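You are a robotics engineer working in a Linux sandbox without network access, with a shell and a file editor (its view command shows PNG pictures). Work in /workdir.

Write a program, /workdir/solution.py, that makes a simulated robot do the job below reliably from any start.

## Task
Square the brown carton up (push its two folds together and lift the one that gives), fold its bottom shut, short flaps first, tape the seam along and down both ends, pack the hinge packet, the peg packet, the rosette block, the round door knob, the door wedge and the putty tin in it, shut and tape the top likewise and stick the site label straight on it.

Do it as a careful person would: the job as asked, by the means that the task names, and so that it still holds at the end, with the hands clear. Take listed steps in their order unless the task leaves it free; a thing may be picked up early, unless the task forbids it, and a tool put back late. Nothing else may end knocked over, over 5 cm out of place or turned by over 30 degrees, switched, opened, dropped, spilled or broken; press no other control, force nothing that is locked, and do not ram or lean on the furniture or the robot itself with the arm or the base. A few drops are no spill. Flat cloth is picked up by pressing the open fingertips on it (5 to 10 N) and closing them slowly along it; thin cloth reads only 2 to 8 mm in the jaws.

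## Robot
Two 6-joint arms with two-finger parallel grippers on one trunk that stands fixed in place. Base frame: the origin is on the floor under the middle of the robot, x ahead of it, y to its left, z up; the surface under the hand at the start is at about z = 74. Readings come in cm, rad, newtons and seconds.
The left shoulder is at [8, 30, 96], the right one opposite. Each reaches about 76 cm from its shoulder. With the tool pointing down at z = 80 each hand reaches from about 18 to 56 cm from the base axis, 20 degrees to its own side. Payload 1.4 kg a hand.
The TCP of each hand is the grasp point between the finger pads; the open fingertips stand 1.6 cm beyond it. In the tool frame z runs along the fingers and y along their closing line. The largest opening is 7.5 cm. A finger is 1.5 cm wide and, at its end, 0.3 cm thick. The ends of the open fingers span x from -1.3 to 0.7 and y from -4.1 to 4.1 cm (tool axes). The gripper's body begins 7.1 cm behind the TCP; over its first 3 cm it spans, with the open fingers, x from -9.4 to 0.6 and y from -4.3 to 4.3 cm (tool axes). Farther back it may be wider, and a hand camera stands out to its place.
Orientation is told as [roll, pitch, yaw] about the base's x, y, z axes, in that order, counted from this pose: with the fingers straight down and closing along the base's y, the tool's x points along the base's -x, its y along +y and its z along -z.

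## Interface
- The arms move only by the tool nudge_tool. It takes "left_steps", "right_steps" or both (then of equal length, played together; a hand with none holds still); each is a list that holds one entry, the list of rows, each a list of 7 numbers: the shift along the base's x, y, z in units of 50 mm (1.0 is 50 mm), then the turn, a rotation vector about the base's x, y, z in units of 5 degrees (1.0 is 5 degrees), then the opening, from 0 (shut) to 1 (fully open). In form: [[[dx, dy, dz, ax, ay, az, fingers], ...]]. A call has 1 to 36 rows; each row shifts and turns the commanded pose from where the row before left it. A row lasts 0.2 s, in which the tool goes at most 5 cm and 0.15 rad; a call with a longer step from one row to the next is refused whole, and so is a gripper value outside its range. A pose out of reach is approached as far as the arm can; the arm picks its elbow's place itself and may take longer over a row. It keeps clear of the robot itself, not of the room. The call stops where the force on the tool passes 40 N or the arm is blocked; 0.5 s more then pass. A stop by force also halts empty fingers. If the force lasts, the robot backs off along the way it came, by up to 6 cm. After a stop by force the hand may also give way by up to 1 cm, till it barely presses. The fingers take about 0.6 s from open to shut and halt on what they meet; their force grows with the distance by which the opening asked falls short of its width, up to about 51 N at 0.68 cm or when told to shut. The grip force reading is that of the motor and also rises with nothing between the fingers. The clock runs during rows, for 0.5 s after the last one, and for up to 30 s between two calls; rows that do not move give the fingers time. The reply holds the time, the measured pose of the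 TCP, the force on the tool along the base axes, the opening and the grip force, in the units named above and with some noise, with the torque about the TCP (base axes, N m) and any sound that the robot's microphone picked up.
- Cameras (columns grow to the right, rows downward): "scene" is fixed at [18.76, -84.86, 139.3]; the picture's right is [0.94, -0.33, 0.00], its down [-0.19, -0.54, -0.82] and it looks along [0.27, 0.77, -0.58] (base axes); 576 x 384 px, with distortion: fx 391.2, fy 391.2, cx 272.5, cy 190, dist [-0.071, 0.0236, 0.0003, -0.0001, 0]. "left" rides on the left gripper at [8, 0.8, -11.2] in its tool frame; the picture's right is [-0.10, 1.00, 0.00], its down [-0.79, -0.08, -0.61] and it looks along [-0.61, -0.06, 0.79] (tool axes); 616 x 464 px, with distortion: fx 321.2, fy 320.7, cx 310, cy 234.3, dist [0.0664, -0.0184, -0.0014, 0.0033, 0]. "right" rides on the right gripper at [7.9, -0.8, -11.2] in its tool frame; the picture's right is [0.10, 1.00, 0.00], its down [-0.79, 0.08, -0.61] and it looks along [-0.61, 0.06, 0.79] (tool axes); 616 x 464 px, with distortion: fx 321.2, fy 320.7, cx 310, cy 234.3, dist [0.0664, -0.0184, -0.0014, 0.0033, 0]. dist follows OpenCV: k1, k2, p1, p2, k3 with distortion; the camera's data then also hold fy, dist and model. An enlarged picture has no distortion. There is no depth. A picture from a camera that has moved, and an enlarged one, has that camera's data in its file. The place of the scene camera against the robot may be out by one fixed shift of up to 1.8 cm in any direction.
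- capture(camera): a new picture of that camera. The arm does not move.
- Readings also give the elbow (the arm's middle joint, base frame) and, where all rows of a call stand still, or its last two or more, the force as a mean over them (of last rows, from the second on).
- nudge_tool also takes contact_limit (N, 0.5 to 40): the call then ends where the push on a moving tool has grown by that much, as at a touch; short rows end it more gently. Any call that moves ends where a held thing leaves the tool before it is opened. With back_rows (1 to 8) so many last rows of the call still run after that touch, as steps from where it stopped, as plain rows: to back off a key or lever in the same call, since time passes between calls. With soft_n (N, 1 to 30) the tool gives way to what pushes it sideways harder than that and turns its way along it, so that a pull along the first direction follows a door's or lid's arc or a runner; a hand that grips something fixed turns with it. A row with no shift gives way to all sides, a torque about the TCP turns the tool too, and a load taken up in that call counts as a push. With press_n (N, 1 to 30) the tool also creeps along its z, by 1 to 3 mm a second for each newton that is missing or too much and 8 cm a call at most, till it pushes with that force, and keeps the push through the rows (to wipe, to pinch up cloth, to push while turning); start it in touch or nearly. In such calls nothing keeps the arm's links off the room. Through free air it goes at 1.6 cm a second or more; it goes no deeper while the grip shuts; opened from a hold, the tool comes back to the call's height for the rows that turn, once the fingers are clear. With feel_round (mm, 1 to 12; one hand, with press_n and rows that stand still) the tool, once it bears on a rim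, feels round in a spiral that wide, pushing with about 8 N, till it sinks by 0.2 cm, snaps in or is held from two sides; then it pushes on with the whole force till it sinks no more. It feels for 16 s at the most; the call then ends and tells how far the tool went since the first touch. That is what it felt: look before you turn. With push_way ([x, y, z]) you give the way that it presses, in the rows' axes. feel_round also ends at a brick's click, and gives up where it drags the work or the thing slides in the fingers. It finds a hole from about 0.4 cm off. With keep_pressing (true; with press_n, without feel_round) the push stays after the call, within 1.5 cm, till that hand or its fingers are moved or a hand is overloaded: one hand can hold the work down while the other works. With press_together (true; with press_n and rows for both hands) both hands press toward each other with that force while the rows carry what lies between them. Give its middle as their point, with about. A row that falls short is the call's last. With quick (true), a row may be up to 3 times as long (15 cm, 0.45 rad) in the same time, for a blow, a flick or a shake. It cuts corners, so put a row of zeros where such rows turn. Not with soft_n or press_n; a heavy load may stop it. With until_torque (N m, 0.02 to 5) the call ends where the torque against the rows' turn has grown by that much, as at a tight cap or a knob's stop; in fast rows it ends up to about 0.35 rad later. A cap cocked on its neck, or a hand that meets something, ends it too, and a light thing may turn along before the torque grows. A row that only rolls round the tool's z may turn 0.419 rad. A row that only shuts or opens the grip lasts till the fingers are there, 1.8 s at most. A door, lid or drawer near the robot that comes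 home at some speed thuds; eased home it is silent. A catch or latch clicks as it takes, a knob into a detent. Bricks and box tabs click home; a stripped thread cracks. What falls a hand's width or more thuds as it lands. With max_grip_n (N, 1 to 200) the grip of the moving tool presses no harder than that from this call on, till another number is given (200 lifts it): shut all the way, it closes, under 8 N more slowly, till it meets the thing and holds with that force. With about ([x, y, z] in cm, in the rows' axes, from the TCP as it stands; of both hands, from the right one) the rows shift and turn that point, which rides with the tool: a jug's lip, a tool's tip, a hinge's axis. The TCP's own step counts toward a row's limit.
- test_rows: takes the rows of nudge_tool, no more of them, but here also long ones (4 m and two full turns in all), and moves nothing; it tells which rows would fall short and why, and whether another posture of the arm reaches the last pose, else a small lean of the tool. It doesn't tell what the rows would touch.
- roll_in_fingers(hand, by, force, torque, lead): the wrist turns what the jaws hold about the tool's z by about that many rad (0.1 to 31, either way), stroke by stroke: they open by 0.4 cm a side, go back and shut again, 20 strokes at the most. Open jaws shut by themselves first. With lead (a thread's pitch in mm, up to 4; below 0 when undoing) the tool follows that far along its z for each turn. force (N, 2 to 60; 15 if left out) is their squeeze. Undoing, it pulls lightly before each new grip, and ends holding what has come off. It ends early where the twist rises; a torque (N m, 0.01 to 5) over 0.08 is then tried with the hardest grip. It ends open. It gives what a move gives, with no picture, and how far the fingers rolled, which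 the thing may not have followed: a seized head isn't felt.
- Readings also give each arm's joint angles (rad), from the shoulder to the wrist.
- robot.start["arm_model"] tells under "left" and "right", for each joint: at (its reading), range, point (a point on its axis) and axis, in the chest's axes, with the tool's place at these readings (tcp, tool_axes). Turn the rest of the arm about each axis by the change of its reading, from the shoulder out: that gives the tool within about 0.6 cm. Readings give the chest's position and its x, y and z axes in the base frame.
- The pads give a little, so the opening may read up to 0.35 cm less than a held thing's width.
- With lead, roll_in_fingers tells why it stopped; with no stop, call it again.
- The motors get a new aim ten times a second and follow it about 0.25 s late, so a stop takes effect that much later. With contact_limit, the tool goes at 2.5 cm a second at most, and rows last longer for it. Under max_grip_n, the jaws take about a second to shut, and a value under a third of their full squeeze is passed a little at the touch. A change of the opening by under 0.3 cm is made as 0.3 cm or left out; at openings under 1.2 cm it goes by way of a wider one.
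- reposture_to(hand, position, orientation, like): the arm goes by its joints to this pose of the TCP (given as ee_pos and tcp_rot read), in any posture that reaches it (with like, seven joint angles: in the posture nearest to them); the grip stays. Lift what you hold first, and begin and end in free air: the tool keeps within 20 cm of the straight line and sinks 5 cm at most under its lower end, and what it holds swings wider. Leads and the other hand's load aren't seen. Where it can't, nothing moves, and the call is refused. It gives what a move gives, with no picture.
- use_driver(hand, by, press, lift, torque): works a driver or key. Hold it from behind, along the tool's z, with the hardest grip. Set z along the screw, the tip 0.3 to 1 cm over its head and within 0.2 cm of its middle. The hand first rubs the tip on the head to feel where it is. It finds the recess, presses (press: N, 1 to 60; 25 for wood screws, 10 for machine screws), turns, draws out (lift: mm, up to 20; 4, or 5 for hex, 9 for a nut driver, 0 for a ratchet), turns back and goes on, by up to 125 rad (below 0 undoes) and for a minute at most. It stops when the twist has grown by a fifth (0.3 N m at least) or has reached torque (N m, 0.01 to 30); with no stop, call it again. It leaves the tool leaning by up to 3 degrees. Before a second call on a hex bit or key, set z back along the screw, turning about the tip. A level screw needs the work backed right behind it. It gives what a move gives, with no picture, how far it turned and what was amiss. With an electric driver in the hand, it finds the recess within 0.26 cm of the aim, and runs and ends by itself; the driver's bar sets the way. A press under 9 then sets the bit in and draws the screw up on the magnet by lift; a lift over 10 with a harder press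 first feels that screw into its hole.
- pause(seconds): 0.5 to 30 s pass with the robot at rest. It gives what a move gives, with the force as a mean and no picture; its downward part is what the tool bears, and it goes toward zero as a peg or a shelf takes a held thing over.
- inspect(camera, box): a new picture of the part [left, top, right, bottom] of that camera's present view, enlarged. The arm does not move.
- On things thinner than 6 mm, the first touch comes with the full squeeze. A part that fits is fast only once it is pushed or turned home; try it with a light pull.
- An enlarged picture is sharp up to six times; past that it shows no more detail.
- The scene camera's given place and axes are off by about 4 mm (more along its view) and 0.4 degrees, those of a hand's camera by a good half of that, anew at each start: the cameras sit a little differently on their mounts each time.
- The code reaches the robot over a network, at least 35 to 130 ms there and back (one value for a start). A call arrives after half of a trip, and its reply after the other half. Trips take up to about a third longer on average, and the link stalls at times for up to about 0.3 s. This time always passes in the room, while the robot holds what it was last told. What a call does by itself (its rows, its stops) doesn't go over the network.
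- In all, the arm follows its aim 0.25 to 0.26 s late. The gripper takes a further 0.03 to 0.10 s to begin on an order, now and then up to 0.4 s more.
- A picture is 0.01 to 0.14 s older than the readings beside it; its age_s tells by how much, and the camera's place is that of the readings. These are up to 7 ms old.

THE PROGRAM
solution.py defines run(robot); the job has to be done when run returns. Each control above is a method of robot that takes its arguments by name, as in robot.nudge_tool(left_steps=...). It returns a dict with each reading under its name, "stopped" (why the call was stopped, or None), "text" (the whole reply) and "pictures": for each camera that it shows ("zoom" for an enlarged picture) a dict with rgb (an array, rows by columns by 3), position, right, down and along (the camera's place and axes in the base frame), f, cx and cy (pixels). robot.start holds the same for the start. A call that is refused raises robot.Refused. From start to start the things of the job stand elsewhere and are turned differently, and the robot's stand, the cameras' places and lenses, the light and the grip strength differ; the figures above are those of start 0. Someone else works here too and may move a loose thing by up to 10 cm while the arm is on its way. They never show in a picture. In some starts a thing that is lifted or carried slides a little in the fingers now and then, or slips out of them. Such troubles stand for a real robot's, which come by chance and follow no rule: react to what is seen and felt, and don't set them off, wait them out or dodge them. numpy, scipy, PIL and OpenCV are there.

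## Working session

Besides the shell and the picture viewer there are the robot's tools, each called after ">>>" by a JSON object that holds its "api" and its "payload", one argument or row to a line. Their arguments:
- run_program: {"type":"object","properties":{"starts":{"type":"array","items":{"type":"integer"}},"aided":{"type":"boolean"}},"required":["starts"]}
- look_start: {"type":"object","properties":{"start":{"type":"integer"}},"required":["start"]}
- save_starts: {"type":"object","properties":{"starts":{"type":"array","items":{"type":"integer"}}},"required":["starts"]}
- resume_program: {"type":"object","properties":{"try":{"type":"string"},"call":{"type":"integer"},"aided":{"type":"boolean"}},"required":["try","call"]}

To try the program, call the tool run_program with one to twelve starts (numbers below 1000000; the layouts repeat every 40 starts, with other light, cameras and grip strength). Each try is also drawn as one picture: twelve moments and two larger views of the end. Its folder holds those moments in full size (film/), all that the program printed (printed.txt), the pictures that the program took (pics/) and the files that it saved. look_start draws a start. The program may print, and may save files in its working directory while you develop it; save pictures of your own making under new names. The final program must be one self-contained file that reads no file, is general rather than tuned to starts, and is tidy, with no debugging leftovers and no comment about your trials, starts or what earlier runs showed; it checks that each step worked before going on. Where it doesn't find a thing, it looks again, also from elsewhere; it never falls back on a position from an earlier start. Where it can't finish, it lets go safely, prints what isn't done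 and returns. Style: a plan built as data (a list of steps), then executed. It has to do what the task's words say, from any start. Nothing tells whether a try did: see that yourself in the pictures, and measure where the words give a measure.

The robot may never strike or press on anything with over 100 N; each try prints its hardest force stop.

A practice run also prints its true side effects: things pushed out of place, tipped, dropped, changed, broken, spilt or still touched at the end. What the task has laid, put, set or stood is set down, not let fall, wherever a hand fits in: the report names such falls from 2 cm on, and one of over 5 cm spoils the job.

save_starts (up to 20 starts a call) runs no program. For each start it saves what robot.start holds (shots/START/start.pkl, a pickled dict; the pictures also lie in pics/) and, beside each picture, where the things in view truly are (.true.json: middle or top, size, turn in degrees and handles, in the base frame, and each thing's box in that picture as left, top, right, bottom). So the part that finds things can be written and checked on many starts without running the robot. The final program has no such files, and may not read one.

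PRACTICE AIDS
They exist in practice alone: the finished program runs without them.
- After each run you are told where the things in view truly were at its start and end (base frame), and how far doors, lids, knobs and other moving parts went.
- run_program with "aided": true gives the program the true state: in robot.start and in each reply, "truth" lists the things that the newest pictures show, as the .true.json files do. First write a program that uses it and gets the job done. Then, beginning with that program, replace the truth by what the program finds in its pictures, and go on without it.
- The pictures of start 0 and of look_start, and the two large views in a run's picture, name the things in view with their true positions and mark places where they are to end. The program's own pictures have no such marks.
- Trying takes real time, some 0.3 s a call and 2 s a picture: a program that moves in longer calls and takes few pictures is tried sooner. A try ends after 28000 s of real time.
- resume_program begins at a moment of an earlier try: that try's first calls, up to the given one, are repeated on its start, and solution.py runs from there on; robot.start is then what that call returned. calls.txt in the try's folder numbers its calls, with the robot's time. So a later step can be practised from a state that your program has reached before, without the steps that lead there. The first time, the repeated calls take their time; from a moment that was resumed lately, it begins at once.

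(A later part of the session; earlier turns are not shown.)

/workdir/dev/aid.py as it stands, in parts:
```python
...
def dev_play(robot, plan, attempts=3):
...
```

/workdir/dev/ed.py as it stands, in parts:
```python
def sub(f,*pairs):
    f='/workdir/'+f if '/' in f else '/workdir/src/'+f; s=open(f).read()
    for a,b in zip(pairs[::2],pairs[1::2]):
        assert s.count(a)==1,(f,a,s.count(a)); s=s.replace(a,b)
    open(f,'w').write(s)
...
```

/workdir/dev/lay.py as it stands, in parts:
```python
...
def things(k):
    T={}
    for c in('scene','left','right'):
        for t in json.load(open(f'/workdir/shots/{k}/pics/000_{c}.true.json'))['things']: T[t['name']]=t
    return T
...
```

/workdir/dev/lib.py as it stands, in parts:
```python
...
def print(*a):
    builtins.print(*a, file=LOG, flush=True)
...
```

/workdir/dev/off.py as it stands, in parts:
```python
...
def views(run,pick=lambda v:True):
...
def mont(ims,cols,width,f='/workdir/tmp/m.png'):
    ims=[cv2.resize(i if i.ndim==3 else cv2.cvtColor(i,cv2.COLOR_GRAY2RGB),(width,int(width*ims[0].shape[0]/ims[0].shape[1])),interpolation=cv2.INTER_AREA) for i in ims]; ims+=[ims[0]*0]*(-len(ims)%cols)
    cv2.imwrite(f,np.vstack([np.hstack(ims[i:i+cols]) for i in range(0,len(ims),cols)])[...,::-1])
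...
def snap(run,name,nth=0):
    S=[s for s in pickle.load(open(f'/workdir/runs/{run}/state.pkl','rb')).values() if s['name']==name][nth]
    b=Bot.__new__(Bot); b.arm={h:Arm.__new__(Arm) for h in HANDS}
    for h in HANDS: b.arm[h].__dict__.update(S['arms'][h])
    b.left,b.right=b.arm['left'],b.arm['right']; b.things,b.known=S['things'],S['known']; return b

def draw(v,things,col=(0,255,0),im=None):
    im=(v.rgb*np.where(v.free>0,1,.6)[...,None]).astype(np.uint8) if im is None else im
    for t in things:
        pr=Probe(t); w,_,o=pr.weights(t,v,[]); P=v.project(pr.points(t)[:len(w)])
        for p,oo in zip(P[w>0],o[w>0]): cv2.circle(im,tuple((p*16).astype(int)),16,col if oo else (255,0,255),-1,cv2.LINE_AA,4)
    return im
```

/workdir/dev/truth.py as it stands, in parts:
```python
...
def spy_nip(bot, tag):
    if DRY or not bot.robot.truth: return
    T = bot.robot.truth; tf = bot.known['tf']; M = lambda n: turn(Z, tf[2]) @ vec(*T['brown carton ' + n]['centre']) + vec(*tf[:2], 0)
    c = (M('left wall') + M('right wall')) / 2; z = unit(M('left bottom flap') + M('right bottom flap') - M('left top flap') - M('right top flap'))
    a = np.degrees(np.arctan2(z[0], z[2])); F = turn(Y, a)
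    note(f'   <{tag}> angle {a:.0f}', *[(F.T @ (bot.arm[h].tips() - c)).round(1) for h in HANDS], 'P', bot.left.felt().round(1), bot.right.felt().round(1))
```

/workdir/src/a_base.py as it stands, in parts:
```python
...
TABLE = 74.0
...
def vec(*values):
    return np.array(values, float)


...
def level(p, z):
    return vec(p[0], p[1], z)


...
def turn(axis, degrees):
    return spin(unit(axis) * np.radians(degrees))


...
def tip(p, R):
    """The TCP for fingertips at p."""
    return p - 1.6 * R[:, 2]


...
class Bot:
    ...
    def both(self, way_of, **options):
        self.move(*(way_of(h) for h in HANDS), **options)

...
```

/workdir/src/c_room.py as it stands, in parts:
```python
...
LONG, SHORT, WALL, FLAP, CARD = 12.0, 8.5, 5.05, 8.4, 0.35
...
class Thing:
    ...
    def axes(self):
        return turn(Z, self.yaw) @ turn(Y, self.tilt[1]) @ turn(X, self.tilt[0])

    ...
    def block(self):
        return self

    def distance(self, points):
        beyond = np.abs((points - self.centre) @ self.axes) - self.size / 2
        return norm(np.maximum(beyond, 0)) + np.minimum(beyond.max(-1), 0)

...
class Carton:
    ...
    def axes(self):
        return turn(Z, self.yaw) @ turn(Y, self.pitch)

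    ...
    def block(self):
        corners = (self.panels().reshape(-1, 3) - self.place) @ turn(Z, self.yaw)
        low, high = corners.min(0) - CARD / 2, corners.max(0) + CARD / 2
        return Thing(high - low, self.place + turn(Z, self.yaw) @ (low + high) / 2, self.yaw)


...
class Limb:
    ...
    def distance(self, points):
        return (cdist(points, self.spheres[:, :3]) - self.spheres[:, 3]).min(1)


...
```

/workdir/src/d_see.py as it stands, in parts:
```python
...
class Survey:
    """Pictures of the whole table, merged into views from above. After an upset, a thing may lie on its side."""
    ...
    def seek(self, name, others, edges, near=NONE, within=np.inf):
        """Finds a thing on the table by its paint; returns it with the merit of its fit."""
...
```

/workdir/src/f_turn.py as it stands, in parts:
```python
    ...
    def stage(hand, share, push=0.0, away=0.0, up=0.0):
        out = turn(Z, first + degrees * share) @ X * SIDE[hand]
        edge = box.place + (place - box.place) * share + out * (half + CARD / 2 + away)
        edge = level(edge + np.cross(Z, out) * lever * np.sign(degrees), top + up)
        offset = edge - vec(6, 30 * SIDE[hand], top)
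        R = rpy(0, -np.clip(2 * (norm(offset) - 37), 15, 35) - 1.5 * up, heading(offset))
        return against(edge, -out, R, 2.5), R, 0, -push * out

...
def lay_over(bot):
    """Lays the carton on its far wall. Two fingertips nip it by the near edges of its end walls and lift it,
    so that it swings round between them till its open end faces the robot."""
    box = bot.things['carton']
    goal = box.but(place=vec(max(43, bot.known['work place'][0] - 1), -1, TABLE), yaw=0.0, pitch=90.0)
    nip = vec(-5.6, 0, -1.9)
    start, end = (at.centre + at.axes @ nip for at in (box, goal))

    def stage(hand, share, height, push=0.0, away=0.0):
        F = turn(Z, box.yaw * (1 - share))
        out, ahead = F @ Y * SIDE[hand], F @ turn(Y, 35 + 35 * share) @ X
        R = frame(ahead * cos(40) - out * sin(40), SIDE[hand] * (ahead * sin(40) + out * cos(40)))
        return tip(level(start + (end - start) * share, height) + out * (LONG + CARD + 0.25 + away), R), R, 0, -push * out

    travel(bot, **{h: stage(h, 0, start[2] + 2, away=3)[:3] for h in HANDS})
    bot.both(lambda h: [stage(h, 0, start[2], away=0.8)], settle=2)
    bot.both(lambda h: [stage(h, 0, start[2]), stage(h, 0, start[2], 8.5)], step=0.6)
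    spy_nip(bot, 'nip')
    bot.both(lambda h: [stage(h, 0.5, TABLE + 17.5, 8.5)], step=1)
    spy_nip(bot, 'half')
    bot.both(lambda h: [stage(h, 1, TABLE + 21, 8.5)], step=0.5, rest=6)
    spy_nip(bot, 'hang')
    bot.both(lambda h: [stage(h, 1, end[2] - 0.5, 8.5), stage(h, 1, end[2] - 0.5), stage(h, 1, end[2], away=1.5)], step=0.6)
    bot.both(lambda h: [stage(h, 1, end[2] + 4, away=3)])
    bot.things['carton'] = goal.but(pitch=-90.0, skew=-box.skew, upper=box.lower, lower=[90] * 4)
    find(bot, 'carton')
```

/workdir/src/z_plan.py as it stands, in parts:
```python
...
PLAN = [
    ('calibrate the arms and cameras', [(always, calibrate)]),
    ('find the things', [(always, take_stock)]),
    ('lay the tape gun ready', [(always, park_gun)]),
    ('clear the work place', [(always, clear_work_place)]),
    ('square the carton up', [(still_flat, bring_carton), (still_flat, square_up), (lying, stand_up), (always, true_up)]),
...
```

```bash
cd /workdir && cat src/d_see.py; cat tmp/k5.py
```

```text
# ---------------------------------------------------------------- finding the things

CELL, FAINT = 0.4, -0.07
AHEAD, ACROSS = np.arange(12, 80, CELL), np.arange(-76, 76, CELL)
BENDS = {'skew': vec(15, 0, 0, 0, 0), 'short flaps': vec(0, 20, 20, 0, 0), 'long flaps': vec(0, 0, 0, 15, 15)}


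def table_tones(views):
    """The tones of the table in one camera's pictures: of all that lies on it, it is the plainest."""
    grid = sheet(line(40, 66, 27), line(-45, 60, 100), TABLE)
    seen = np.vstack([tones(view.sample(view.rgb, grid))[view.sample(view.free, grid) > 250] for view in views])
    middle = np.median(seen[seen[:, 1] - seen[:, 2] < np.median(seen[:, 1] - seen[:, 2])], 0)
    for _ in range(3):
        middle = np.median(seen[norm(seen[:, 1:] - middle[1:]) < 0.07], 0)
    return middle


def best_fit(guesses, views, spread, others):
    """The best fit from several first guesses, each in the pictures that show it best; none may lie in another thing."""
    faces, best = [other.shape()[0] for other in others], (guesses[0], -1.0)
    for guess in guesses:
        probe = Probe(guess)
        ranked = sorted(views, key=lambda view: -probe.weights(guess, view, faces)[0].sum() / norm(guess.centre - view.eye))
        turns = isinstance(guess, Carton) or guess.fallen or TURNS.get(guess.name, 1) > 0
        thing, merit = fit(guess, ranked[:5], np.r_[spread[:2], spread[2] * turns, spread[3:]], others)
        if merit > best[1] and all(other.block().distance(level(thing.centre, TABLE + 0.3)) > 0 for other in others):
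            best = thing, merit
    return best


def upright(name, place):
    return [Thing(SIZES[name], place, yaw, name=name) for yaw in range(0, TURNS[name], 90) or [0]]


def on_its_side(name, place):
    rolls = {'door wedge': (90, -90), 'round door knob': (85, -85)}.get(name, [90])
    return [Thing(SIZES[name], place, yaw, name=name, tilt=(roll, 0)).resting()
            for roll in rolls for yaw in range(0, max(180, TURNS[name]), 60)]


class Survey:
    """Pictures of the whole table, merged into views from above. After an upset, a thing may lie on its side."""

    def __init__(self, views, upset=False):
        self.views, self.upset, self.tops = views, upset, {}

    def from_above(self, height):
        """The tones that most pictures agree on at a height, on a level grid; not a number where none shows it."""
        if height not in self.tops:
            grid, layers = sheet(AHEAD, ACROSS, TABLE + height), []
            for view in self.views:
                shown = (norm(grid - view.eye) < 3 * (view.eye[2] - TABLE - height)) & (view.sample(view.free, grid) > 250)
                layers.append(np.where(shown[..., None], tones(view.sample(view.rgb, grid)) - view.table, np.nan))
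            self.tops[height] = np.ma.median(np.ma.masked_invalid(layers), 0).filled(np.nan)
        return self.tops[height]

    def edges(self):
        """How near the table comes to the robot, and how far it goes to the right and to the left."""
        def onset(strip, count):
            return np.argmax(np.convolve(strip, [1] * 8 + [-1] * 8, 'same')[:count])

        bare = np.nan_to_num(likeness(self.from_above(0), 'table'), nan=-1) > 0
        front = np.mean([AHEAD[onset(bare[:, np.abs(ACROSS - y) < 10].mean(1), 75)] for y in (-35, 35)])
        strip = bare[(AHEAD > front + 2) & (AHEAD < 70)].mean(0)
        return front, ACROSS[onset(strip, 85)], ACROSS[-1 - onset(strip[::-1], 70)]

    def patches(self, height, paint, size, allowed):
        """The middles of the patches that suit a paint better than their surroundings do, the best one first."""
        like = np.nan_to_num(likeness(self.from_above(height), paint), nan=-1).astype(np.float32)
        inner, outer = (cv2.GaussianBlur(like, (0, 0), width / CELL) for width in (size / 3, size))
        like, grid = inner - 0.8 * outer - 3 * ~allowed, sheet(AHEAD, ACROSS, TABLE)
        for _ in range(4):
            middle = grid[np.unravel_index(like.argmax(), like.shape)]
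            like[norm(grid - middle) < size + 2] = -9
            yield middle

    def guesses(self, name, allowed):
        """For each likely place of a thing, the ways in which it may lie there."""
        if name == 'carton':
            return ([Carton(p, 8, -90, -88)] for p in self.patches(0, 'card', 22, allowed))
        if name == 'gun':
            return ([Thing(SIZES[name], p - turn(Z, yaw) @ ROLL, yaw, name=name) for yaw in range(0, 360, 90)]
                    for p in self.patches(4, 'orange', 9, allowed))
        if name == 'feeder':
            return ([Thing(SIZES[name], p, yaw, name=name) for yaw in (-20, 15)]
                    for p in self.patches(7.5, 'white', 8, allowed & (ACROSS < -15) & (AHEAD < 70)[:, None]))
        return (upright(name, p) + on_its_side(name, p) * self.upset for p in self.patches(2.3, SHAPES[name][0][2][0], 4, allowed))

    def seek(self, name, others, edges, near=NONE, within=np.inf):
        """Finds a thing on the table by its paint; returns it with the merit of its fit."""
        grid, (front, right, left) = sheet(AHEAD, ACROSS, TABLE), edges
        x, y = grid[..., 0], grid[..., 1]
        allowed = np.all([x > front, x < 77, y > right, y < left, norm(grid - level(near, TABLE)) < within]
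                         + [other.block().distance(grid) > 0.5 for other in others], 0)
        fits = []
        for guesses in self.guesses(name, allowed):
            fits.append(best_fit(guesses, self.views, [2, 2, 25], others))
            if fits[-1][1] > 0.1:
                break
        return max(fits, key=lambda found: found[1])


def others_than(bot, name):
    return [thing for other, thing in bot.things.items() if other != name and other not in bot.lost]


def look_round(bot, hands, shift):
    """New pictures of the whole table, from those postures of the survey, shifted a little, that are free."""
    views = []
    for degrees in SURVEY:
        poses = {h: posture(h, np.add(degrees, [shift, 0, -abs(shift), 0, 0, 0])) for h in hands}
        poses = {h: (*pose, bot.arm[h].idle()) for h, pose in poses.items() if clearance(bot, h, pose, 7.5, blocks_of(bot)) > 3}
        if poses:
            travel(bot, **poses)
            views += [bot.look(h) for h in poses]
    travel(bot, **{h: (*posture(h, REST), bot.arm[h].idle()) for h in hands})
    return views


def take_stock(bot):
    """Finds the edges of the table and all things of the job."""
    survey = Survey(bot.known['survey'])
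    edges = bot.known['edges'] = survey.edges()
    bot.known['work place'] = vec(np.clip(edges[0] + 11, 39, 45), 0, TABLE)
    for name in ('carton', 'gun', 'feeder', *ITEMS):
        bot.things.pop(name, None)
        thing, merit = None, -1.0
        for shift in (0, -10, -22):
            survey = Survey(survey.views + look_round(bot, HANDS, shift)) if shift else survey
            thing, merit = max((thing, merit), survey.seek(name, others_than(bot, name), edges), key=lambda found: found[1])
            seen(bot, name, thing, merit)
            if merit > 0:
                break
        require(merit > FAINT, f'the {name} is not found')
        bot.things[name] = thing
    bot.known['squaring place'] = squaring_place(bot)
    del bot.known['survey']


def play_of(box, bends):
    """By how much the skew and the upper flaps of the carton may differ from what is expected. Tape keeps it from skewing."""
    play = sum((BENDS[bend] for bend in bends), np.r_[0, 4 * (box.upper < 80)] * (box.skew > -80))
    return play * np.r_[box.lower[0] < 45, np.ones(4)]


def refit(bot, name, views, bends=(), guess=None, least=0.0):
    """Looks for a thing where it is expected and, since it may have been moved, round about. True if it is there."""
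    guess, others = guess or bot.things[name], others_than(bot, name)
    give = play_of(guess, bends) if name == 'carton' else [6 * (name in ITEMS)]
    spreads = ((1.5, 6), (5, 16)) if least >= 0 else ((1.5, 6),)
    thing, merit = max((best_fit([guess], views, np.r_[shift, shift, angle, give], others) for shift, angle in spreads),
                       key=lambda found: found[1])
    seen(bot, name, thing, merit, views)
    if merit > least:
        bot.things[name] = thing if name == 'carton' else thing.resting()
        bot.known['last views'] = views
    return merit > least


def watch(bot, name, hands, aside, nearer=0):
    """Takes the hands to where their cameras see a thing well, and takes a picture with each."""
    thing, blocks, goals = bot.things[name], blocks_of(bot), {}
    target = level(thing.centre, min(thing.centre[2], 85))
    for h in hands:
        if name == 'carton':
            bearing, slope, distance = -55 * SIDE[h], 38, 47
        else:
            bearing, slope, distance = heading(target - vec(6, 30 * SIDE[h], 0)), 60, 36
        options = [(eyeing(target, bearing + aside + 15 * i, slope + 10 * j, distance - nearer + 6 * k), i * i + j * j + k * k)
                   for i in range(-2, 3) for j in range(-2, 3) for k in (-1, 0, 1, 2)]
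        options.sort(key=lambda option: option[1] + 200 * max(0, 0.1 - joints(h, *option[0])[1]))
        goals[h] = (*max(options[:30], key=lambda option: min(3, clearance(bot, h, option[0], 7.5, blocks)))[0], bot.arm[h].idle())
    travel(bot, **goals)
    return [bot.look(h) for h in hands]


def find(bot, name, *bends, hands=HANDS):
    """Finds a thing anew: from where it is best seen, then from other sides, then by a search."""
    views = []
    for aside in (0, 25, -25):
        views += watch(bot, name, hands, aside)
        if refit(bot, name, views, bends):
            return bot.things[name]
    if name == 'carton':
        box, before = bot.things[name], bot.known['carton before']
        mishaps = [before, box.but(pitch=-90 - box.pitch), *(box.but(yaw=box.yaw + angle) for angle in (45, 90, -45))]
        found = any(refit(bot, name, views, bends, guess, 0.03) for guess in mishaps)
    else:
        found = search(bot, name, hands, 17)
    require(found or refit(bot, name, views[:len(hands)], bends, least=FAINT), f'the {name} is not found')
    return bot.things[name]


def search(bot, name, hands, within):
    """Looks for a thing round about where it last was. True if it is found."""
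    views, last = [], bot.things[name]
    for shift in (0, -12):
        views += look_round(bot, hands, shift)
        bot.things[name], merit = Survey(views, True).seek(name, others_than(bot, name), bot.known['edges'], last.centre, within)
        seen(bot, name, bot.things[name], merit, views)
        if merit > FAINT and make_out(bot, name) if name in ITEMS else merit > 0:
            return True
        bot.things[name] = last
    return False


def make_out(bot, name):
    """Looks closely whether a thing is upright or has fallen over; what the fingers have felt counts too. True if it is there."""
    def merit_in_each(thing):
        return np.mean([best_fit([thing], [view], [0.6, 0.6, 3], others)[1] for view in views])

    views, others = [view for aside in (35, -35, 0) for view in watch(bot, name, ['left'], aside, 10)], others_than(bot, name)
    ways = [best_fit(guesses(name, bot.things[name].centre), views, [2, 2, 25], others)[0] for guesses in (upright, on_its_side)]
    thing, merit = max(((thing, merit_in_each(thing)) for thing in ways),
                       key=lambda found: found[1] - 0.05 * bot.misgrips.count((name, found[0].fallen)))
    note('   ways', name, [round(merit_in_each(way), 3) for way in ways], 'truth', bot.robot.truth.get(name)); seen(bot, name, thing, merit, views)
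    if merit > 0:
        bot.things[name] = thing
    return merit > 0


def alike(before, after, period):
    return norm(after.centre - before.centre) < 1.5 and abs(wrap(after.yaw - before.yaw, period or 1)) < 12


def approach(bot, name, plan, refine=True):
    """Takes the hands to where the plan has them hover, and looks once more; follows a thing that has been moved."""
    period = 360 if name in ITEMS and bot.things[name].fallen else TURNS.get(name, 360)
    for _ in range(4):
        before, hover = bot.things[name], plan()[0]
        travel(bot, **hover)
        if not refit(bot, name, [bot.look(h) for h in hover]) or not alike(before, bot.things[name], period):
            find(bot, name, hands=list(hover))
            travel(bot, **plan()[0])
        elif not refine:
            bot.things[name] = before
        if alike(before, bot.things[name], period):
            return plan()
    raise Trouble(f'the {name} does not stay in one place')
import sys; sys.path.insert(0,'dev')
from off import *
V,D=views('119_start131', lambda v: v.tag=='recover'); b=snap('119_start131','FAILED return_gun'); print(len(V), [round(v.t) for v in V])
V=[v for v in V if v.t<1296]; others=[b.things['carton'],b.things['feeder']]
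S=Survey(V,True); grid=sheet(AHEAD,ACROSS,TABLE); G=next(iter(S.guesses('gun',norm(grid-vec(50,-16,TABLE))<20)))
for g in G:
    t,m=best_fit([g],V,[2,2,25],others); print(g.yaw,t.centre,t.yaw,m)
```

```bash
cd /workdir && cat src/c_room.py
```

```text
# ---------------------------------------------------------------- the things and the room between them

LONG, SHORT, WALL, FLAP, CARD = 12.0, 8.5, 5.05, 8.4, 0.35
ITEMS = {'hinge packet': (8.0, 4.8, 2.8), 'peg packet': (7.5, 4.5, 3.4), 'rosette block': (5.6, 5.6, 2.4),
         'round door knob': (4.8, 4.8, 3.9), 'door wedge': (8.4, 3.6, 3.0), 'putty tin': (5.4, 5.4, 3.4)}
TURNS = {'hinge packet': 180, 'peg packet': 180, 'rosette block': 90, 'round door knob': 0, 'door wedge': 360, 'putty tin': 0}
SIZES = {**ITEMS, 'gun': (30.7, 12.5, 5.8), 'feeder': (15.2, 12.0, 7.5)}


def prism(corners, foot, top, paint):
    """The faces and edges of an upright prism; `top` may give each corner a height of its own."""
    low, high = (np.column_stack([corners, np.broadcast_to(z, len(corners))]) for z in (foot, top))
    n, after = len(corners), np.roll(np.arange(len(corners)), -1)
    faces = [*np.stack([low, low[after], high[after], high], 1)]
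    faces += [end[[i, i + 1, n - 2 - i, n - 1 - i]] for end in (low, high) for i in range(n // 2 - 1)]
    edges = [np.stack(ends, 1) for ends in [(low, low[after]), (high, high[after])] + [(low, high)] * (n == 4)]
    return np.array(faces), np.vstack(edges), [paint] * len(faces)


def slab(x0, x1, width, foot, top, paint, y=0.0):
    return prism([(x, y + s * width / 2) for x, s in ((x0, -1), (x0, 1), (x1, 1), (x1, -1))], foot, top, paint)


def drum(radius, foot, top, paint, x=0.0, y=0.0):
    return prism([(x + radius * cos(a), y + radius * sin(a)) for a in range(0, 360, 30)], foot, top, paint)


SHAPES = {
    'hinge packet': [slab(-4, 4, 4.8, 0, 2.8, 'blue')],
    'peg packet': [slab(-3.75, 3.75, 4.5, 0, 3.4, 'green')],
    'rosette block': [slab(-2.8, 2.8, 5.6, 0, 2.0, 'mahogany')],
    'round door knob': [drum(2.2, 0, 0.4, 'black'), drum(2.42, 2.4, 3.2, 'black')],
    'door wedge': [slab(-4.2, 4.2, 3.6, 0, [3.4, 3.4, 0.3, 0.3], 'pine')],
    'putty tin': [drum(2.74, 0, 3.4, 'red')],
    'gun': [slab(-15.35, -3, 3.0, 1.7, 4.1, 'blue', -1.7), drum(5.5, 0.5, 5.3, 'orange', 3.4, 0.8),
            drum(3.7, 5.3, 5.4, 'blue', 3.4, 0.8), drum(1.2, 0.4, 5.4, None, 14.15, -5.05)],
    'feeder': [slab(-3.5, 7.35, 11.9, 0, 7.2, None), slab(-6.7, 4.7, 7.6, 7.5, 7.51, 'white')],
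}


class Thing:
    """A block of the given size, by default upright on the table. A tilt rolls and pitches it about its middle."""

    def __init__(self, size, place, yaw=0.0, foot=TABLE, name=None, tilt=(0, 0)):
        self.size, self.yaw, self.name, self.tilt = np.array(size, float), yaw, name, np.array(tilt, float)
        self.centre = level(place, foot + size[2] / 2)

    @cached_property
    def axes(self):
        return turn(Z, self.yaw) @ turn(Y, self.tilt[1]) @ turn(X, self.tilt[0])

    @property
    def foot(self):
        return self.centre[2] - self.size[2] / 2

    @property
    def fallen(self):
        return self.tilt.any()

    def block(self):
        return self

    def distance(self, points):
        beyond = np.abs((points - self.centre) @ self.axes) - self.size / 2
        return norm(np.maximum(beyond, 0)) + np.minimum(beyond.max(-1), 0)

    def varied(self, change):
        """Shifted along x and y, turned and, with more figures, raised by so many millimetres and tilted."""
        x, y, yaw, up, *tilt = np.r_[change, NONE][:6]
        return Thing(self.size, self.centre + vec(x, y, 0), wrap(self.yaw + yaw), self.foot + up / 10, self.name, self.tilt + tilt)

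    def resting(self):
        """Raised or lowered till it lies on the table."""
        return self.varied([0, 0, 0, 10 * (TABLE - (self.shape()[0][..., 2].min() if self.fallen else self.foot))])

    def shape(self):
        faces, edges, paints = (np.concatenate(part) for part in zip(*SHAPES[self.name]))
        origin = self.centre - self.axes[:, 2] * self.size[2] / 2
        return origin + faces @ self.axes.T, origin + edges @ self.axes.T, paints


class Carton:
    """The carton as twelve panels. Its own x runs along the short walls, y along the long ones, z to the upper end.

    A pitch of -90 lays that end toward the robot; a skew of -90 folds the walls flat.
    Flap angles (0 open, 90 shut) are those of the left, right, near and far flap.
    """

    def __init__(self, place, yaw, pitch=0.0, skew=0.0, upper=(0, 0, 0, 0), lower=(0, 0, 0, 0)):
        self.place, self.yaw, self.pitch, self.skew = level(place, TABLE), yaw, pitch, skew
        self.upper, self.lower = np.array(upper, float), np.array(lower, float)

    def but(self, **changes):
        return Carton(**{**vars(self), **changes})

    @property
    def axes(self):
        return turn(Z, self.yaw) @ turn(Y, self.pitch)

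    @property
    def centre(self):
        return self.place + Z * (CARD / 2 - (self.own_panels() @ self.axes[2]).min())

    def own_panels(self):
        short = vec(cos(self.skew), sin(self.skew), 0)
        walls = [(s * LONG * Y, short, SHORT, s * np.cross(short, Z), WALL - 0.2) for s in (1, -1)]
        walls += [(s * SHORT * short, Y, LONG, -s * X, WALL + 0.15) for s in (-1, 1)]
        walls = [(mid - inward * CARD / 2, along, half, inward, hinge) for mid, along, half, inward, hinge in walls]
        panels = [[mid + along * half * i + Z * hinge * j for i, j in ((-1, -1), (1, -1), (1, 1), (-1, 1))]
                  for mid, along, half, _, hinge in walls]
        for end, angles in ((Z, self.upper), (-Z, self.lower)):
            for (mid, along, half, inward, hinge), angle in zip(walls, angles):
                flap = FLAP * (end * cos(angle) + inward * sin(angle))
                panels.append([mid + end * hinge + along * (half - 0.3) * i + flap * j
                               for i, j in ((-1, 0), (1, 0), (1, 1), (-1, 1))])
        return np.array(panels)

    def panels(self):
        return self.centre + self.own_panels() @ self.axes.T

    def varied(self, change):
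        return self.but(place=self.place + vec(*change[:2], 0), yaw=self.yaw + change[2],
                        skew=max(-88.0, self.skew + change[3]), upper=np.minimum(self.upper + change[4:8], [170, 170, 91, 91]))

    def shape(self):
        panels = self.panels()
        normals = np.cross(panels[:, 1] - panels[:, 0], panels[:, 3] - panels[:, 0])[:, None]
        faces = np.vstack([panels + side * normals / norm(normals)[..., None] for side in (CARD / 2, -CARD / 2)])
        return faces, np.stack([faces, np.roll(faces, -1, 1)], 2).reshape(-1, 2, 3), np.array(['card'] * 24)

    def block(self):
        corners = (self.panels().reshape(-1, 3) - self.place) @ turn(Z, self.yaw)
        low, high = corners.min(0) - CARD / 2, corners.max(0) + CARD / 2
        return Thing(high - low, self.place + turn(Z, self.yaw) @ (low + high) / 2, self.yaw)


PLATFORM = Thing((29, 91, 10.2), (2.5, 0), foot=76)
TABLE_TOP = Thing((200, 200, 4), (50, 0), foot=TABLE - 4)
FINGER = np.array([(0.4, -1.3), (-0.4, -1.3), (0.3, 0), (-1.5, 0), (0.1, 1.3), (-2.6, 1.3), (-0.2, 2.6), (-3.9, 2.6),
                   (-0.4, 4.2), (-3, 4.2), (-5.7, 4.2), (-8.3, 5.2)])
PALM = np.array([(x, y, -7, 1.8) for x in (-1, -4.4, -7.8) for y in (-2.7, 0, 2.7)]
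                + [(-4.4, 0, z, 3.1) for z in (-10.5, -13.5, -16.6)]
                + [(8, 0, -11.2, 1.8), (5, 0, -11, 0.8), (2, 0, -11, 0.8)])


def line(a, b, count):
    return np.linspace(a, b, count)


def balls(points, radius):
    return np.column_stack([points, np.broadcast_to(radius, len(points))])


def moved(spheres, p, R):
    return balls(p + spheres[:, :3] @ R.T, spheres[:, 3])


def body(hand, q, opening):
    """Spheres (centre and radius) that fill an arm with its hand."""
    p, R, points, axes = chain(hand, q)
    radius = 0.3 + 0.15 * (FINGER[:, 1] + 1.3)
    fingers = [np.column_stack([FINGER[:, 0], s * (opening / 2 + radius - 0.15), -FINGER[:, 1], radius]) for s in (1, -1)]
    motor = SIDE[hand] * axes[4] * 7.2
    return np.vstack([moved(np.vstack([*fingers, PALM]), p, R), balls(line(points[4], points[4] + motor, 3), 3.1),
                      balls(line(points[3], points[3] + motor, 2), 3.3), balls(line(points[3], points[2], 7), 4.3),
                      balls(line(points[2], points[1], 6), 5.0)])


def gap(a, b):
    return (cdist(a[:, :3], b[:, :3]) - a[:, 3:] - b[:, 3]).min()


def room(spheres, blocks):
    return min((block.distance(spheres[:, :3]) - spheres[:, 3]).min() for block in blocks)


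class Limb:
    """The other arm, as something to keep clear of."""

    def __init__(self, arm):
        self.spheres = np.vstack([body(arm.hand, joints(arm.hand, *arm.aim)[0], 7.5 * arm.grip), moved(arm.held, *arm.aim)])

    def distance(self, points):
        return (cdist(points, self.spheres[:, :3]) - self.spheres[:, 3]).min(1)


def blocks_of(bot, *but):
    return [thing.block() for name, thing in bot.things.items() if name not in but]


def clearance(bot, hand, pose, opening, blocks, least=0.0):
    """How far the arm and what it holds keep from the blocks, the table and the platform; below 0 out of reach."""
    q, margin = joints(hand, *pose)
    if margin < least:
        return 30 * margin - 5
    spheres = body(hand, q, opening)
    plain = room(spheres[:-3], [PLATFORM])
    spheres = np.vstack([spheres, moved(bot.arm[hand].held, *pose)])
    return min(plain, room(spheres, blocks or [PLATFORM]), (spheres[:, 2] - spheres[:, 3]).min() - TABLE + 1.5)


def ways_between(hand, start, end):
    """Ways from pose to pose: through the joints, then over rising heights, then by postures off to the side."""
    for height in (0, 86, 92, 98, 104, 110):
        rise, fall = ([(q, R) for q in line(p, level(p, max(p[2], height)), int(max(height - p[2], 0) / 3) + 1)]
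                      for p, R in (start, end))
        rise, fall = ([part[0]] + [pose for pose in part[1:] if joints(hand, *pose)[1] > 0] for part in (rise, fall))
        yield rise[1:] + swing(hand, rise[-1], fall[-1]) + fall[-2::-1]
    chance, ends = np.random.default_rng(0), np.array([joints(hand, *pose)[0] for pose in (start, end)])
    for spread in line(0.15, 0.5, 120):
        q = chance.dirichlet((1, 1)) @ ends + spread * chance.normal(size=6)
        by = chain(hand, np.clip(q, LIMITS[:, 0] + 0.1, LIMITS[:, 1] - 0.1))[:2]
        yield swing(hand, start, by) + swing(hand, by, end)


def route(bot, hand, end, opening, blocks):
    """The first way to a pose that keeps clear of all things; at its ends it may be as near as they are."""
    start = bot.arm[hand].aim
    width = 7.5 * max(opening, bot.arm[hand].grip)
    least = min(0.01, reach(hand, (start, end))) - 0.01
    ends = [(pose[0], clearance(bot, hand, pose, width, blocks, least)) for pose in (start, end)]
    best = (-np.inf, None)
    for way in ways_between(hand, start, end):
        spare = np.inf
        for pose in way:
            asked = min(2.5, *(free - 0.3 + 0.25 * norm(pose[0] - p) for p, free in ends))
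            spare = min(spare, clearance(bot, hand, pose, width, blocks, least) - asked)
            if spare < best[0]:
                break
        if spare > best[0] + 0.2 or spare >= 0:
            best = spare, way
        if spare >= 0:
            break
    require(best[0] > -3, f'no free way for the {hand} hand')
    return [(*pose, opening) for pose in best[1]]


def travel(bot, **goals):
    """Takes hands through free air to (position, axes, opening); one after the other where they would meet."""
    def least_gap(stages):
        at = {h: bot.arm[h].aim for h in HANDS}
        gaps = []
        for stage in stages:
            for k in range(max(map(len, stage.values()))):
                at.update({h: way[min(k, len(way) - 1)][:2] for h, way in stage.items()})
                gaps.append(gap(*(body(h, joints(h, *at[h])[0], 7.5) for h in HANDS)))
        return min(min(gaps), 3.0)

    for arm in [bot.arm[h] for h in HANDS if h not in goals and not norm(bot.arm[h].push) and not bot.arm[h].holds]:
        if any(room(body(h, joints(h, *goal[:2])[0], 7.5), [Limb(arm)]) < 2 for h, goal in goals.items()):
            goals[arm.hand] = *posture(arm.hand, ASIDE), 1
    blocks = blocks_of(bot) + [Limb(bot.arm[h]) for h in HANDS if h not in goals]
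    ways = {h: route(bot, h, goal[:2], goal[2], blocks) for h, goal in goals.items()}
    singly = [{h: way} for h, way in ways.items()]
    stages = max(([ways], singly, singly[::-1]), key=least_gap)
    if len(goals) == 2 and least_gap(stages) < 1:
        for hand, other, goal in (('right', bot.left, (*posture('right', ASIDE), goals['right'][2])),
                                  ('left', bot.right, goals['left']), ('right', bot.left, goals['right'])):
            bot.go(hand, *route(bot, hand, goal[:2], goal[2], blocks + [Limb(other)]), step=4.5, turn_step=0.14)
    else:
        for stage in stages:
            bot.move(**stage, step=4.5, turn_step=0.14)
    bot.regain()


def eyeing(target, bearing, slope, distance):
    """The tool pose whose camera sees a point beside the fingers, looking along a bearing and down a slope."""
    out = -turn(Z, bearing) @ X
    R = end_on(out, 90 - slope - 20)
    return target + distance * (out * cos(slope) + Z * sin(slope)) - R @ vec(8, 0, -11.2), R


def end_on(out, lean):
    """Tool axes for a hand that leans toward `out` and closes across it, with its camera on that side."""
    return frame(-Z * cos(lean) - out * sin(lean), np.cross(out, Z))


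def against(edge, way, R, depth):
    """The TCP at which shut fingers, pushing along `way` with their tips `depth` below a level edge, touch it."""
    h = np.linspace(-1.6, 4.6, 63)
    back = np.interp(h, [-1.6, 0, 2.5, 3.8, 4.6], [-0.6, -2, -4.5, -6.5, -9.4])
    rims = np.vstack([np.column_stack([x, s * (0.79 + 0.305 * h), -h]) for x in (back, 0.59 - 0.07 * h) for s in (1, -1)])
    rims = rims @ R.T
    height, along = rims[:, 2].min() + depth, np.cross(Z, way)
    return edge - Z * height - way * (rims[rims[:, 2] <= height] @ way).max() - along * (1.2 * R[:, 2] @ along)
```

```bash
cd /workdir && cat dev/ed.py dev/fin.py dev/b.sh dev/x2.py; cat dev/off.py
```

```text
def sub(f,*pairs):
    f='/workdir/'+f if '/' in f else '/workdir/src/'+f; s=open(f).read()
    for a,b in zip(pairs[::2],pairs[1::2]):
        assert s.count(a)==1,(f,a,s.count(a)); s=s.replace(a,b)
    open(f,'w').write(s)
def redo(f,name,text):
    """replace a top-level def"""
    import re
    f='/workdir/'+f if '/' in f else '/workdir/src/'+f; s=open(f).read(); m=re.search(r'^(def|class) '+name+r'\b.*?(?=^\S|\Z)',s,re.S|re.M); assert m,name
    tail=s[m.end():]; open(f,'w').write(s[:m.start()]+text.strip('\n')+('\n\n\n' if tail else '\n')+tail)
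"""python3 dev/fin.py [out] : the tidy program, without the dev calls"""
import glob,re,sys,ast
src=''.join(open(f).read() for f in sorted(glob.glob('/workdir/src/*.py')))
DEV=re.compile(r"(spy|spy_nip|spy_gun|spy_item|spy_label|show|note|seen)\(|bot\.known\['target'\] =|bot\.look\('right'\)$")
out=[]
for line in src.split('\n'):
    ind=re.match(' *',line)[0]; parts=line.strip().split('; ')
    if DEV.match(parts[0]) or (len(parts)>1 and any(DEV.match(p) for p in parts)):
        keep=[p for p in parts if not DEV.match(p)]
        out+= [ind+p for p in keep]
    else: out.append(line)
text='\n'.join(out); ast.parse(text)
assert not re.search(r"\b(spy\w*|show|note)\(|[^.\w]seen\(|'target'",text)
open(sys.argv[1] if sys.argv[1:] else '/workdir/solution.py','w').write(text); print(len(out),'lines, longest',max(map(len,out)))
#!/bin/bash
cd /workdir; cat src/*.py dev/aid.py dev/truth.py "$@" > solution.py; python3 -m py_compile solution.py
def run(robot): dev_play(robot, PLAN)
"""offline: from off import *  -> all of src + views(run)"""
import sys,glob,pickle,os,json,time,numpy as np
np.set_printoptions(precision=2,suppress=True,linewidth=170,legacy='1.25')
exec(''.join(open(f).read() for f in sorted(glob.glob('/workdir/src/*.py'))))
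def note(*a): print(*a)
import types
SOL = sys.modules['sol'] = types.ModuleType('sol')
Thing.tilt = np.zeros(2)
for _c in (Thing, Carton, Label): _c.__module__ = 'sol'; setattr(SOL, _c.__name__, _c)
def views(run,pick=lambda v:True):
    d=f'/workdir/runs/{run}'; D=pickle.load(open(d+'/views.pkl','rb'))
    if not os.path.exists(d+'/sums.pkl'): pickle.dump({int(cv2.imread(f).sum()):f for f in glob.glob(d+'/pics/*.png')},open(d+'/sums.pkl','wb'))
    S=pickle.load(open(d+'/sums.pkl','rb')); out=[]
    for w in D['views']:
        v=View.__new__(View); v.__dict__.update(w)
        if not pick(v) or v.sum not in S: continue
        v.file=S[v.sum]; v.rgb=cv2.imread(v.file)[...,::-1].copy(); v.free=np.full(v.rgb.shape[:2],255,np.uint8)
        v.maps={}
        if v.camera in HANDS: cv2.fillPoly(v.free,[FINGER_OUTLINE],0)
        if hasattr(v,'table'): v.hide_arms()
        out.append(v)
    return out,D
def mont(ims,cols,width,f='/workdir/tmp/m.png'):
    ims=[cv2.resize(i if i.ndim==3 else cv2.cvtColor(i,cv2.COLOR_GRAY2RGB),(width,int(width*ims[0].shape[0]/ims[0].shape[1])),interpolation=cv2.INTER_AREA) for i in ims]; ims+=[ims[0]*0]*(-len(ims)%cols)
    cv2.imwrite(f,np.vstack([np.hstack(ims[i:i+cols]) for i in range(0,len(ims),cols)])[...,::-1])
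def recal(run):
    """survey views of a run, calibrated afresh (cached)"""
    V,D=views(run); f=f'/workdir/runs/{run}/cal.pkl'; V=V[:22]
    if not os.path.exists(f):
        for v in V: v.eye,v.axes=v.given
        found,_=adjust(V[1:]); V[0].correct(None,found['scene'][1]); pickle.dump((found,[(v.eye,v.axes) for v in V]),open(f,'wb'))
    found,P=pickle.load(open(f,'rb'))
    for v,p in zip(V,P): v.eye,v.axes=p; v.arms={h:(q+found[h][0],o) for h,(q,o) in v.arms.items()}
    return V,D
def poly(im,v,P,col=(0,255,0),k=1,closed=True):
    P=np.array(P); Q=np.vstack([np.linspace(a,b,12) for a,b in zip(P,np.roll(P,-1,0))][:None if closed else -1]); px=v.project(Q)*k+(k-1)/2
    for a,b in zip(px,px[1:]):
        if np.isfinite(a+b).all() and abs(a).max()<1e4: cv2.line(im,tuple((a*16).astype(int)),tuple((b*16).astype(int)),col,1,cv2.LINE_AA,4)
def drawblock(im,v,t,col=(0,255,0),k=1):
    C=lambda z:[t.centre+t.axes@(t.size/2*vec(a,b,z)) for a,b in((1,1),(1,-1),(-1,-1),(-1,1))]
    poly(im,v,C(1),col,k); poly(im,v,C(-1),col,k)
    for a,b in zip(C(1),C(-1)): poly(im,v,[a,b],col,k,False)
def snap(run,name,nth=0):
    S=[s for s in pickle.load(open(f'/workdir/runs/{run}/state.pkl','rb')).values() if s['name']==name][nth]
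    b=Bot.__new__(Bot); b.arm={h:Arm.__new__(Arm) for h in HANDS}
    for h in HANDS: b.arm[h].__dict__.update(S['arms'][h])
    b.left,b.right=b.arm['left'],b.arm['right']; b.things,b.known=S['things'],S['known']; return b

def draw(v,things,col=(0,255,0),im=None):
    im=(v.rgb*np.where(v.free>0,1,.6)[...,None]).astype(np.uint8) if im is None else im
    for t in things:
        pr=Probe(t); w,_,o=pr.weights(t,v,[]); P=v.project(pr.points(t)[:len(w)])
        for p,oo in zip(P[w>0],o[w>0]): cv2.circle(im,tuple((p*16).astype(int)),16,col if oo else (255,0,255),-1,cv2.LINE_AA,4)
    return im
```

```bash
cd /workdir && cp -r src src_old6 && python3 - <<'E'
import sys; sys.path.insert(0,'dev')
from ed import *
sub('d_see.py', '''def best_fit(guesses, views, spread, others):''', '''def lies_in(thing, other):
    """Whether the middle or one of the ends of a thing lies in another."""
    half = 0 if isinstance(thing, Carton) else (thing.size[0] - thing.size[1]) / 2
    points = [level(thing.centre, TABLE + 0.3)] + [thing.centre + s * half * thing.axes[:, 0] for s in (1, -1) if half]
    return other.block().distance(np.array(points)).min() <= 0


def best_fit(guesses, views, spread, others):''',
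'''        if merit > best[1] and all(other.block().distance(level(thing.centre, TABLE + 0.3)) > 0 for other in others):''',
'''        if merit > best[1] and not any(lies_in(thing, other) for other in others):''')
sub('f_turn.py', '''    so that it swings round between them till its open end faces the robot."""''',
'''    so that it swings round between them till its open end faces the robot. Then they lower it toward the robot,
    so that it tips flat about the edge that touches first."""''',
'''    def stage(hand, share, height, push=0.0, away=0.0):
        F = turn(Z, box.yaw * (1 - share))''', '''    def stage(hand, share, height, push=0.0, away=0.0, beyond=0.0):
        F = turn(Z, box.yaw * (1 - share))''',
'''        return tip(level(start + (end - start) * share, height) + out * (LONG + CARD + 0.25 + away), R), R, 0, -push * out
''', '''        middle = level(start + (end - start) * share + beyond * X, height)
        return tip(middle + out * (LONG + CARD + 0.25 + away), R), R, 0, -push * out
''',
'''    bot.both(lambda h: [stage(h, 1, TABLE + 21, 8.5)], step=0.5, rest=6)
    spy_nip(bot, 'hang')
    bot.both(lambda h: [stage(h, 1, end[2] - 0.5, 8.5), stage(h, 1, end[2] - 0.5), stage(h, 1, end[2], away=1.5)], step=0.6)
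''', '''    bot.both(lambda h: [stage(h, 1, TABLE + 21, 8.5), stage(h, 1, TABLE + 18.5, 8.5, beyond=6)], step=0.5, rest=12)
    spy_nip(bot, 'hang')
    bot.both(lambda h: [stage(h, 1, end[2] - 0.5, 8.5)], step=0.5)
    spy_nip(bot, 'low')
    bot.both(lambda h: [stage(h, 1, end[2] - 0.5), stage(h, 1, end[2], away=1.5)], step=0.6)
''')
E
cat > tmp/k5.py <<'E'
import sys; sys.path.insert(0,'dev')
from off import *
V,D=views('119_start131', lambda v: v.tag=='recover'); b=snap('119_start131','FAILED return_gun'); print(len(V), [round(v.t) for v in V])
V=[v for v in V if v.t<1296]; others=[b.things['carton'],b.things['feeder']]
S=Survey(V,True)
t,m=S.seek('gun',others,b.known['edges'],vec(50,-16,TABLE),40); print(t.centre,t.yaw,m)
mont([draw(v,[t]) for v in V[:6]],3,500)
E
timeout 300 python3 tmp/k5.py; grep -n "FAILED\|seen gun\|gun" runs/119_start131/log.txt | tail -12 | cut -c1-200
```

```text
24 [1232, 1236, 1236, 1240, 1245, 1254, 1260, 1260, 1263, 1263, 1265, 1265, 1270, 1270, 1273, 1273, 1275, 1275, 1299, 1299, 1320, 1320, 1341, 1341]
[ 48.67 -15.94  76.9 ] 14.911712127112821 0.07855207052941736
355:   seen gun [ 50.2 -11.7] -72 m=0.09[ 0.54  0.75 45.85] | err [1.8 4.4] -84
356:   seen gun [ 50.2 -11.7] -71 m=0.09[ 0.54  0.75 44.55] | err [1.8 4.5] -84
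357:FAILED in 55 return_gun t=1308 call=628 Trouble('the right hand cannot reach [47. -7. 85.]')  | require:38 < solve:358 < solve:2577 < move:338 < travel:862 < approach:1254 < take_gun:1722 < park_g
363:== 54 make_room_for_gun t=1322.7 call=638 cpu=2 mb=498
364:   seen gun [ 50.2 -11.8] -72 m=0.09[ 0.52  0.76 44.48] | err [1.8 4.4] -84
365:   seen gun [ 50.2 -11.7] -72 m=0.09[ 0.52  0.76 44.5 ] | err [1.8 4.4] -84
366:FAILED in 55 return_gun t=1328 call=643 Trouble('the right hand cannot reach [47. -7. 85.]')  | require:38 < solve:358 < solve:2577 < move:338 < travel:862 < approach:1254 < take_gun:1722 < park_g
372:== 54 make_room_for_gun t=1343.7 call=653 cpu=2 mb=498
373:   seen gun [ 50.1 -11.8] -71 m=0.09[ 0.51  0.76 46.65] | err [1.7 4.3] -84
374:   seen gun [ 50.2 -11.7] -72 m=0.08[ 0.49  0.75 45.84] | err [1.8 4.4] -84
375:FAILED in 55 return_gun t=1350 call=658 Trouble('the right hand cannot reach [47. -7. 85.]')  | require:38 < solve:358 < solve:2577 < move:338 < travel:862 < approach:1254 < take_gun:1722 < park_g
378:GAVE UP put the tape gun back Trouble('the right hand cannot reach [47. -7. 85.]')
```

```bash
cd /workdir && grep -n "FAILED\|^==" runs/119_start131/log.txt | tail -14 | cut -c1-160; cat dev/d.sh; grep -n "def dev_play" -A55 dev/aid.py
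```

```text
329:== 51 cut_tape t=1159.1 call=551 cpu=0 mb=498
332:== 52 lay_gun_by t=1172.4 call=557 cpu=0 mb=498
338:== 53 check_strip t=1183.0 call=559 cpu=1 mb=498
342:== 54 make_room_for_gun t=1196.3 call=569 cpu=3 mb=498
347:FAILED in 55 return_gun t=1219 call=582 Trouble('the gun has slipped from the fingers')  | lose:321 < send:301 < send:2568 < move:346 < travel:862 < lay_gun
352:== -1 recover t=1299.3 call=620 cpu=22 mb=498
354:== 54 make_room_for_gun t=1302.0 call=623 cpu=1 mb=498
357:FAILED in 55 return_gun t=1308 call=628 Trouble('the right hand cannot reach [47. -7. 85.]')  | require:38 < solve:358 < solve:2577 < move:338 < travel:862 
361:== -1 recover t=1320.1 call=635 cpu=2 mb=498
363:== 54 make_room_for_gun t=1322.7 call=638 cpu=2 mb=498
366:FAILED in 55 return_gun t=1328 call=643 Trouble('the right hand cannot reach [47. -7. 85.]')  | require:38 < solve:358 < solve:2577 < move:338 < travel:862 
370:== -1 recover t=1341.0 call=650 cpu=2 mb=498
372:== 54 make_room_for_gun t=1343.7 call=653 cpu=2 mb=498
375:FAILED in 55 return_gun t=1350 call=658 Trouble('the right hand cannot reach [47. -7. 85.]')  | require:38 < solve:358 < solve:2577 < move:338 < travel:862 
#!/bin/bash
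cd /workdir; (python3 dev/dry.py ${X:-dev/x2.py} ${1:-0 1 2 3 4 5 6 7 8} > tmp/d1.txt 2>&1 & python3 dev/dry.py ${X:-dev/x2.py} ${2:-9 11 12 13 14 15 16 17 18} > tmp/d2.txt 2>&1; wait); cat tmp/d1.txt tmp/d2.txt | grep -E "^ +[0-9]+ |FAILED|Error" | cut -c1-170 | uniq | sort -k2,2 -s | awk '{c[$2]++; if (c[$2]<=18) print}' | head -${N:-70}
69:def dev_play(robot, plan, attempts=3):
70-    global ATTEMPTS, recover
71-    ATTEMPTS = attempts
72-    P = Proxy(robot); b = DevBot(P); first = [0]; snaps = {}
73-    if P.t > .2:
74-        found = [(abs(t - P.t) + sum(norm(v['at'][h] - b.arm[h].read_at[0]) for h in HANDS), -i, t, f)
75-                 for i, f in enumerate(sorted(glob.glob('/workdir/runs/*/index.pkl'))) for t, v in pickle.load(open(f, 'rb')).items()]
76-        gap, _, t, f = min(found); S = pickle.load(open(f.replace('index', 'state'), 'rb'))[t]
77-        note('resumed', f, t, gap, S['name'])
78-        for h in HANDS: b.arm[h].__dict__.update(S['arms'][h])
79-        b.known, first[0], P.calls, P.truth = S['known'], S['k'] + 1, S['call'], {**S['truth'], **P.truth}
80-        b.things, b.lost = S['things'], S.get('lost', {})
81-        first[0] = globals().get('FIRST', first[0]); b.known['mend'] = S['name'].startswith('FAILED')
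82-    def snap(k, name):
83-        known = {n: v for n, v in b.known.items() if n not in ('survey', 'last views')}
84-        snaps[P.t] = copy.deepcopy(dict(at={h: b.arm[h].read_at[0] for h in HANDS}, arms={h: b.arm[h].__dict__ for h in HANDS}, known=known, things=b.things, lost=b.lost, k=k, name=name, call=P.last, truth=P.truth))
85-    def wrap_step(k, step, k0):
86-        def action(b, *args):
87-            b.known['tag'] = step.__name__; t0 = time.process_time(); first[0] = 0
88-            try: step(b, *args)
89-            except Exception as e:
90-                note('FAILED in', k, step.__name__, 't=%.0f call=%d' % (P.t, P.last), repr(e), '' if isinstance(e, Trouble) else traceback.format_exc()[-600:], '|', ' < '.join(f'{f.name}:{f.lineno}' for f in traceback.extract_tb(e.__traceback__)[:0:-1]))
91-                if DRY: builtins.print('FAILED in', step.__name__, traceback.format_exc()[-700:] if not isinstance(e, Trouble) else e); raise Stop
92-                snap(k0[0] - 1, 'FAILED ' + step.__name__); show(b, 'fail'); P.capture(camera='scene')
93-                if not isinstance(e, (Trouble, P.Refused)) or P.t > globals().get('LIMIT', 3000): raise Stop
94-                raise
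95-            note(f'== {k} {step.__name__} t={P.t:.1f} call={P.last} cpu={time.process_time() - t0:.0f} mb={resource.getrusage(0).ru_maxrss // 1024}')
96-            if DRY: DRY(b, None, step.__name__)
97-            elif k >= 0: snap(k, step.__name__)
98-        return action
99-    k, k0, plain = 0, [0], recover; recover = wrap_step(-1, plain, k0)
100-    try:
101-        for aim, steps in plan:
102-            k0[0] = k; wrapped = [((lambda b, c=c, i=k + i: i >= first[0] and c(b)), wrap_step(k + i, a, k0), *args) for i, (c, a, *args) in enumerate(steps)]
103-            k += len(steps)
104-            if k <= first[0]: continue
105-            if b.known.pop('mend', False): wrapped.insert(0, (lambda b, once=[1]: once and once.pop(), recover))
106-            trouble = carry_out(b, aim, wrapped)
107-            if trouble:
108-                note('GAVE UP', aim, repr(trouble))
109-                if not isinstance(trouble, Doubt): break
110-        else: wrap_step(k, let_go, k0)(b); note('ALL DONE')
111-    except (Stop, Trouble): pass
112-    recover = plain
113-    if not DRY:
114-        pickle.dump(snaps, open('state.pkl', 'wb')); pickle.dump({t: dict(at=v['at']) for t, v in snaps.items()}, open('index.pkl', 'wb'))
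115-        pickle.dump(dict(views=[light(v) for v in VIEWS], truth=P.truth, offset={h: b.arm[h].offset for h in HANDS}), open('views.pkl', 'wb'))
```

```bash
cd /workdir && X=dev/x2.py N=20 timeout 560 dev/d.sh "0 2 4 6" "1 3 5 7" 2>&1 | tail -20
```

```text
  7 fold_long_flaps: margin -0.13 l [38. 12. 96.] q=[  4.  42.  81.  95.  13. -78.] Lfold_long_flaps:40
  5 lay_tape: feeder 0.5 r [ 40. -25.  98.] Lroll:2
  7 lay_tape: feeder 0.5 r [ 40. -23.  98.] Lroll:2
```

```bash
cd /workdir && cat > dev/x11.py <<'E'
K = [i for i, (aim, _) in enumerate(PLAN) if aim.startswith('turn the carton over')][0]
def run(robot): dev_play(robot, PLAN[:K + 1], 1)
E
dev/b.sh dev/x11.py
```

```text
(no output)
```

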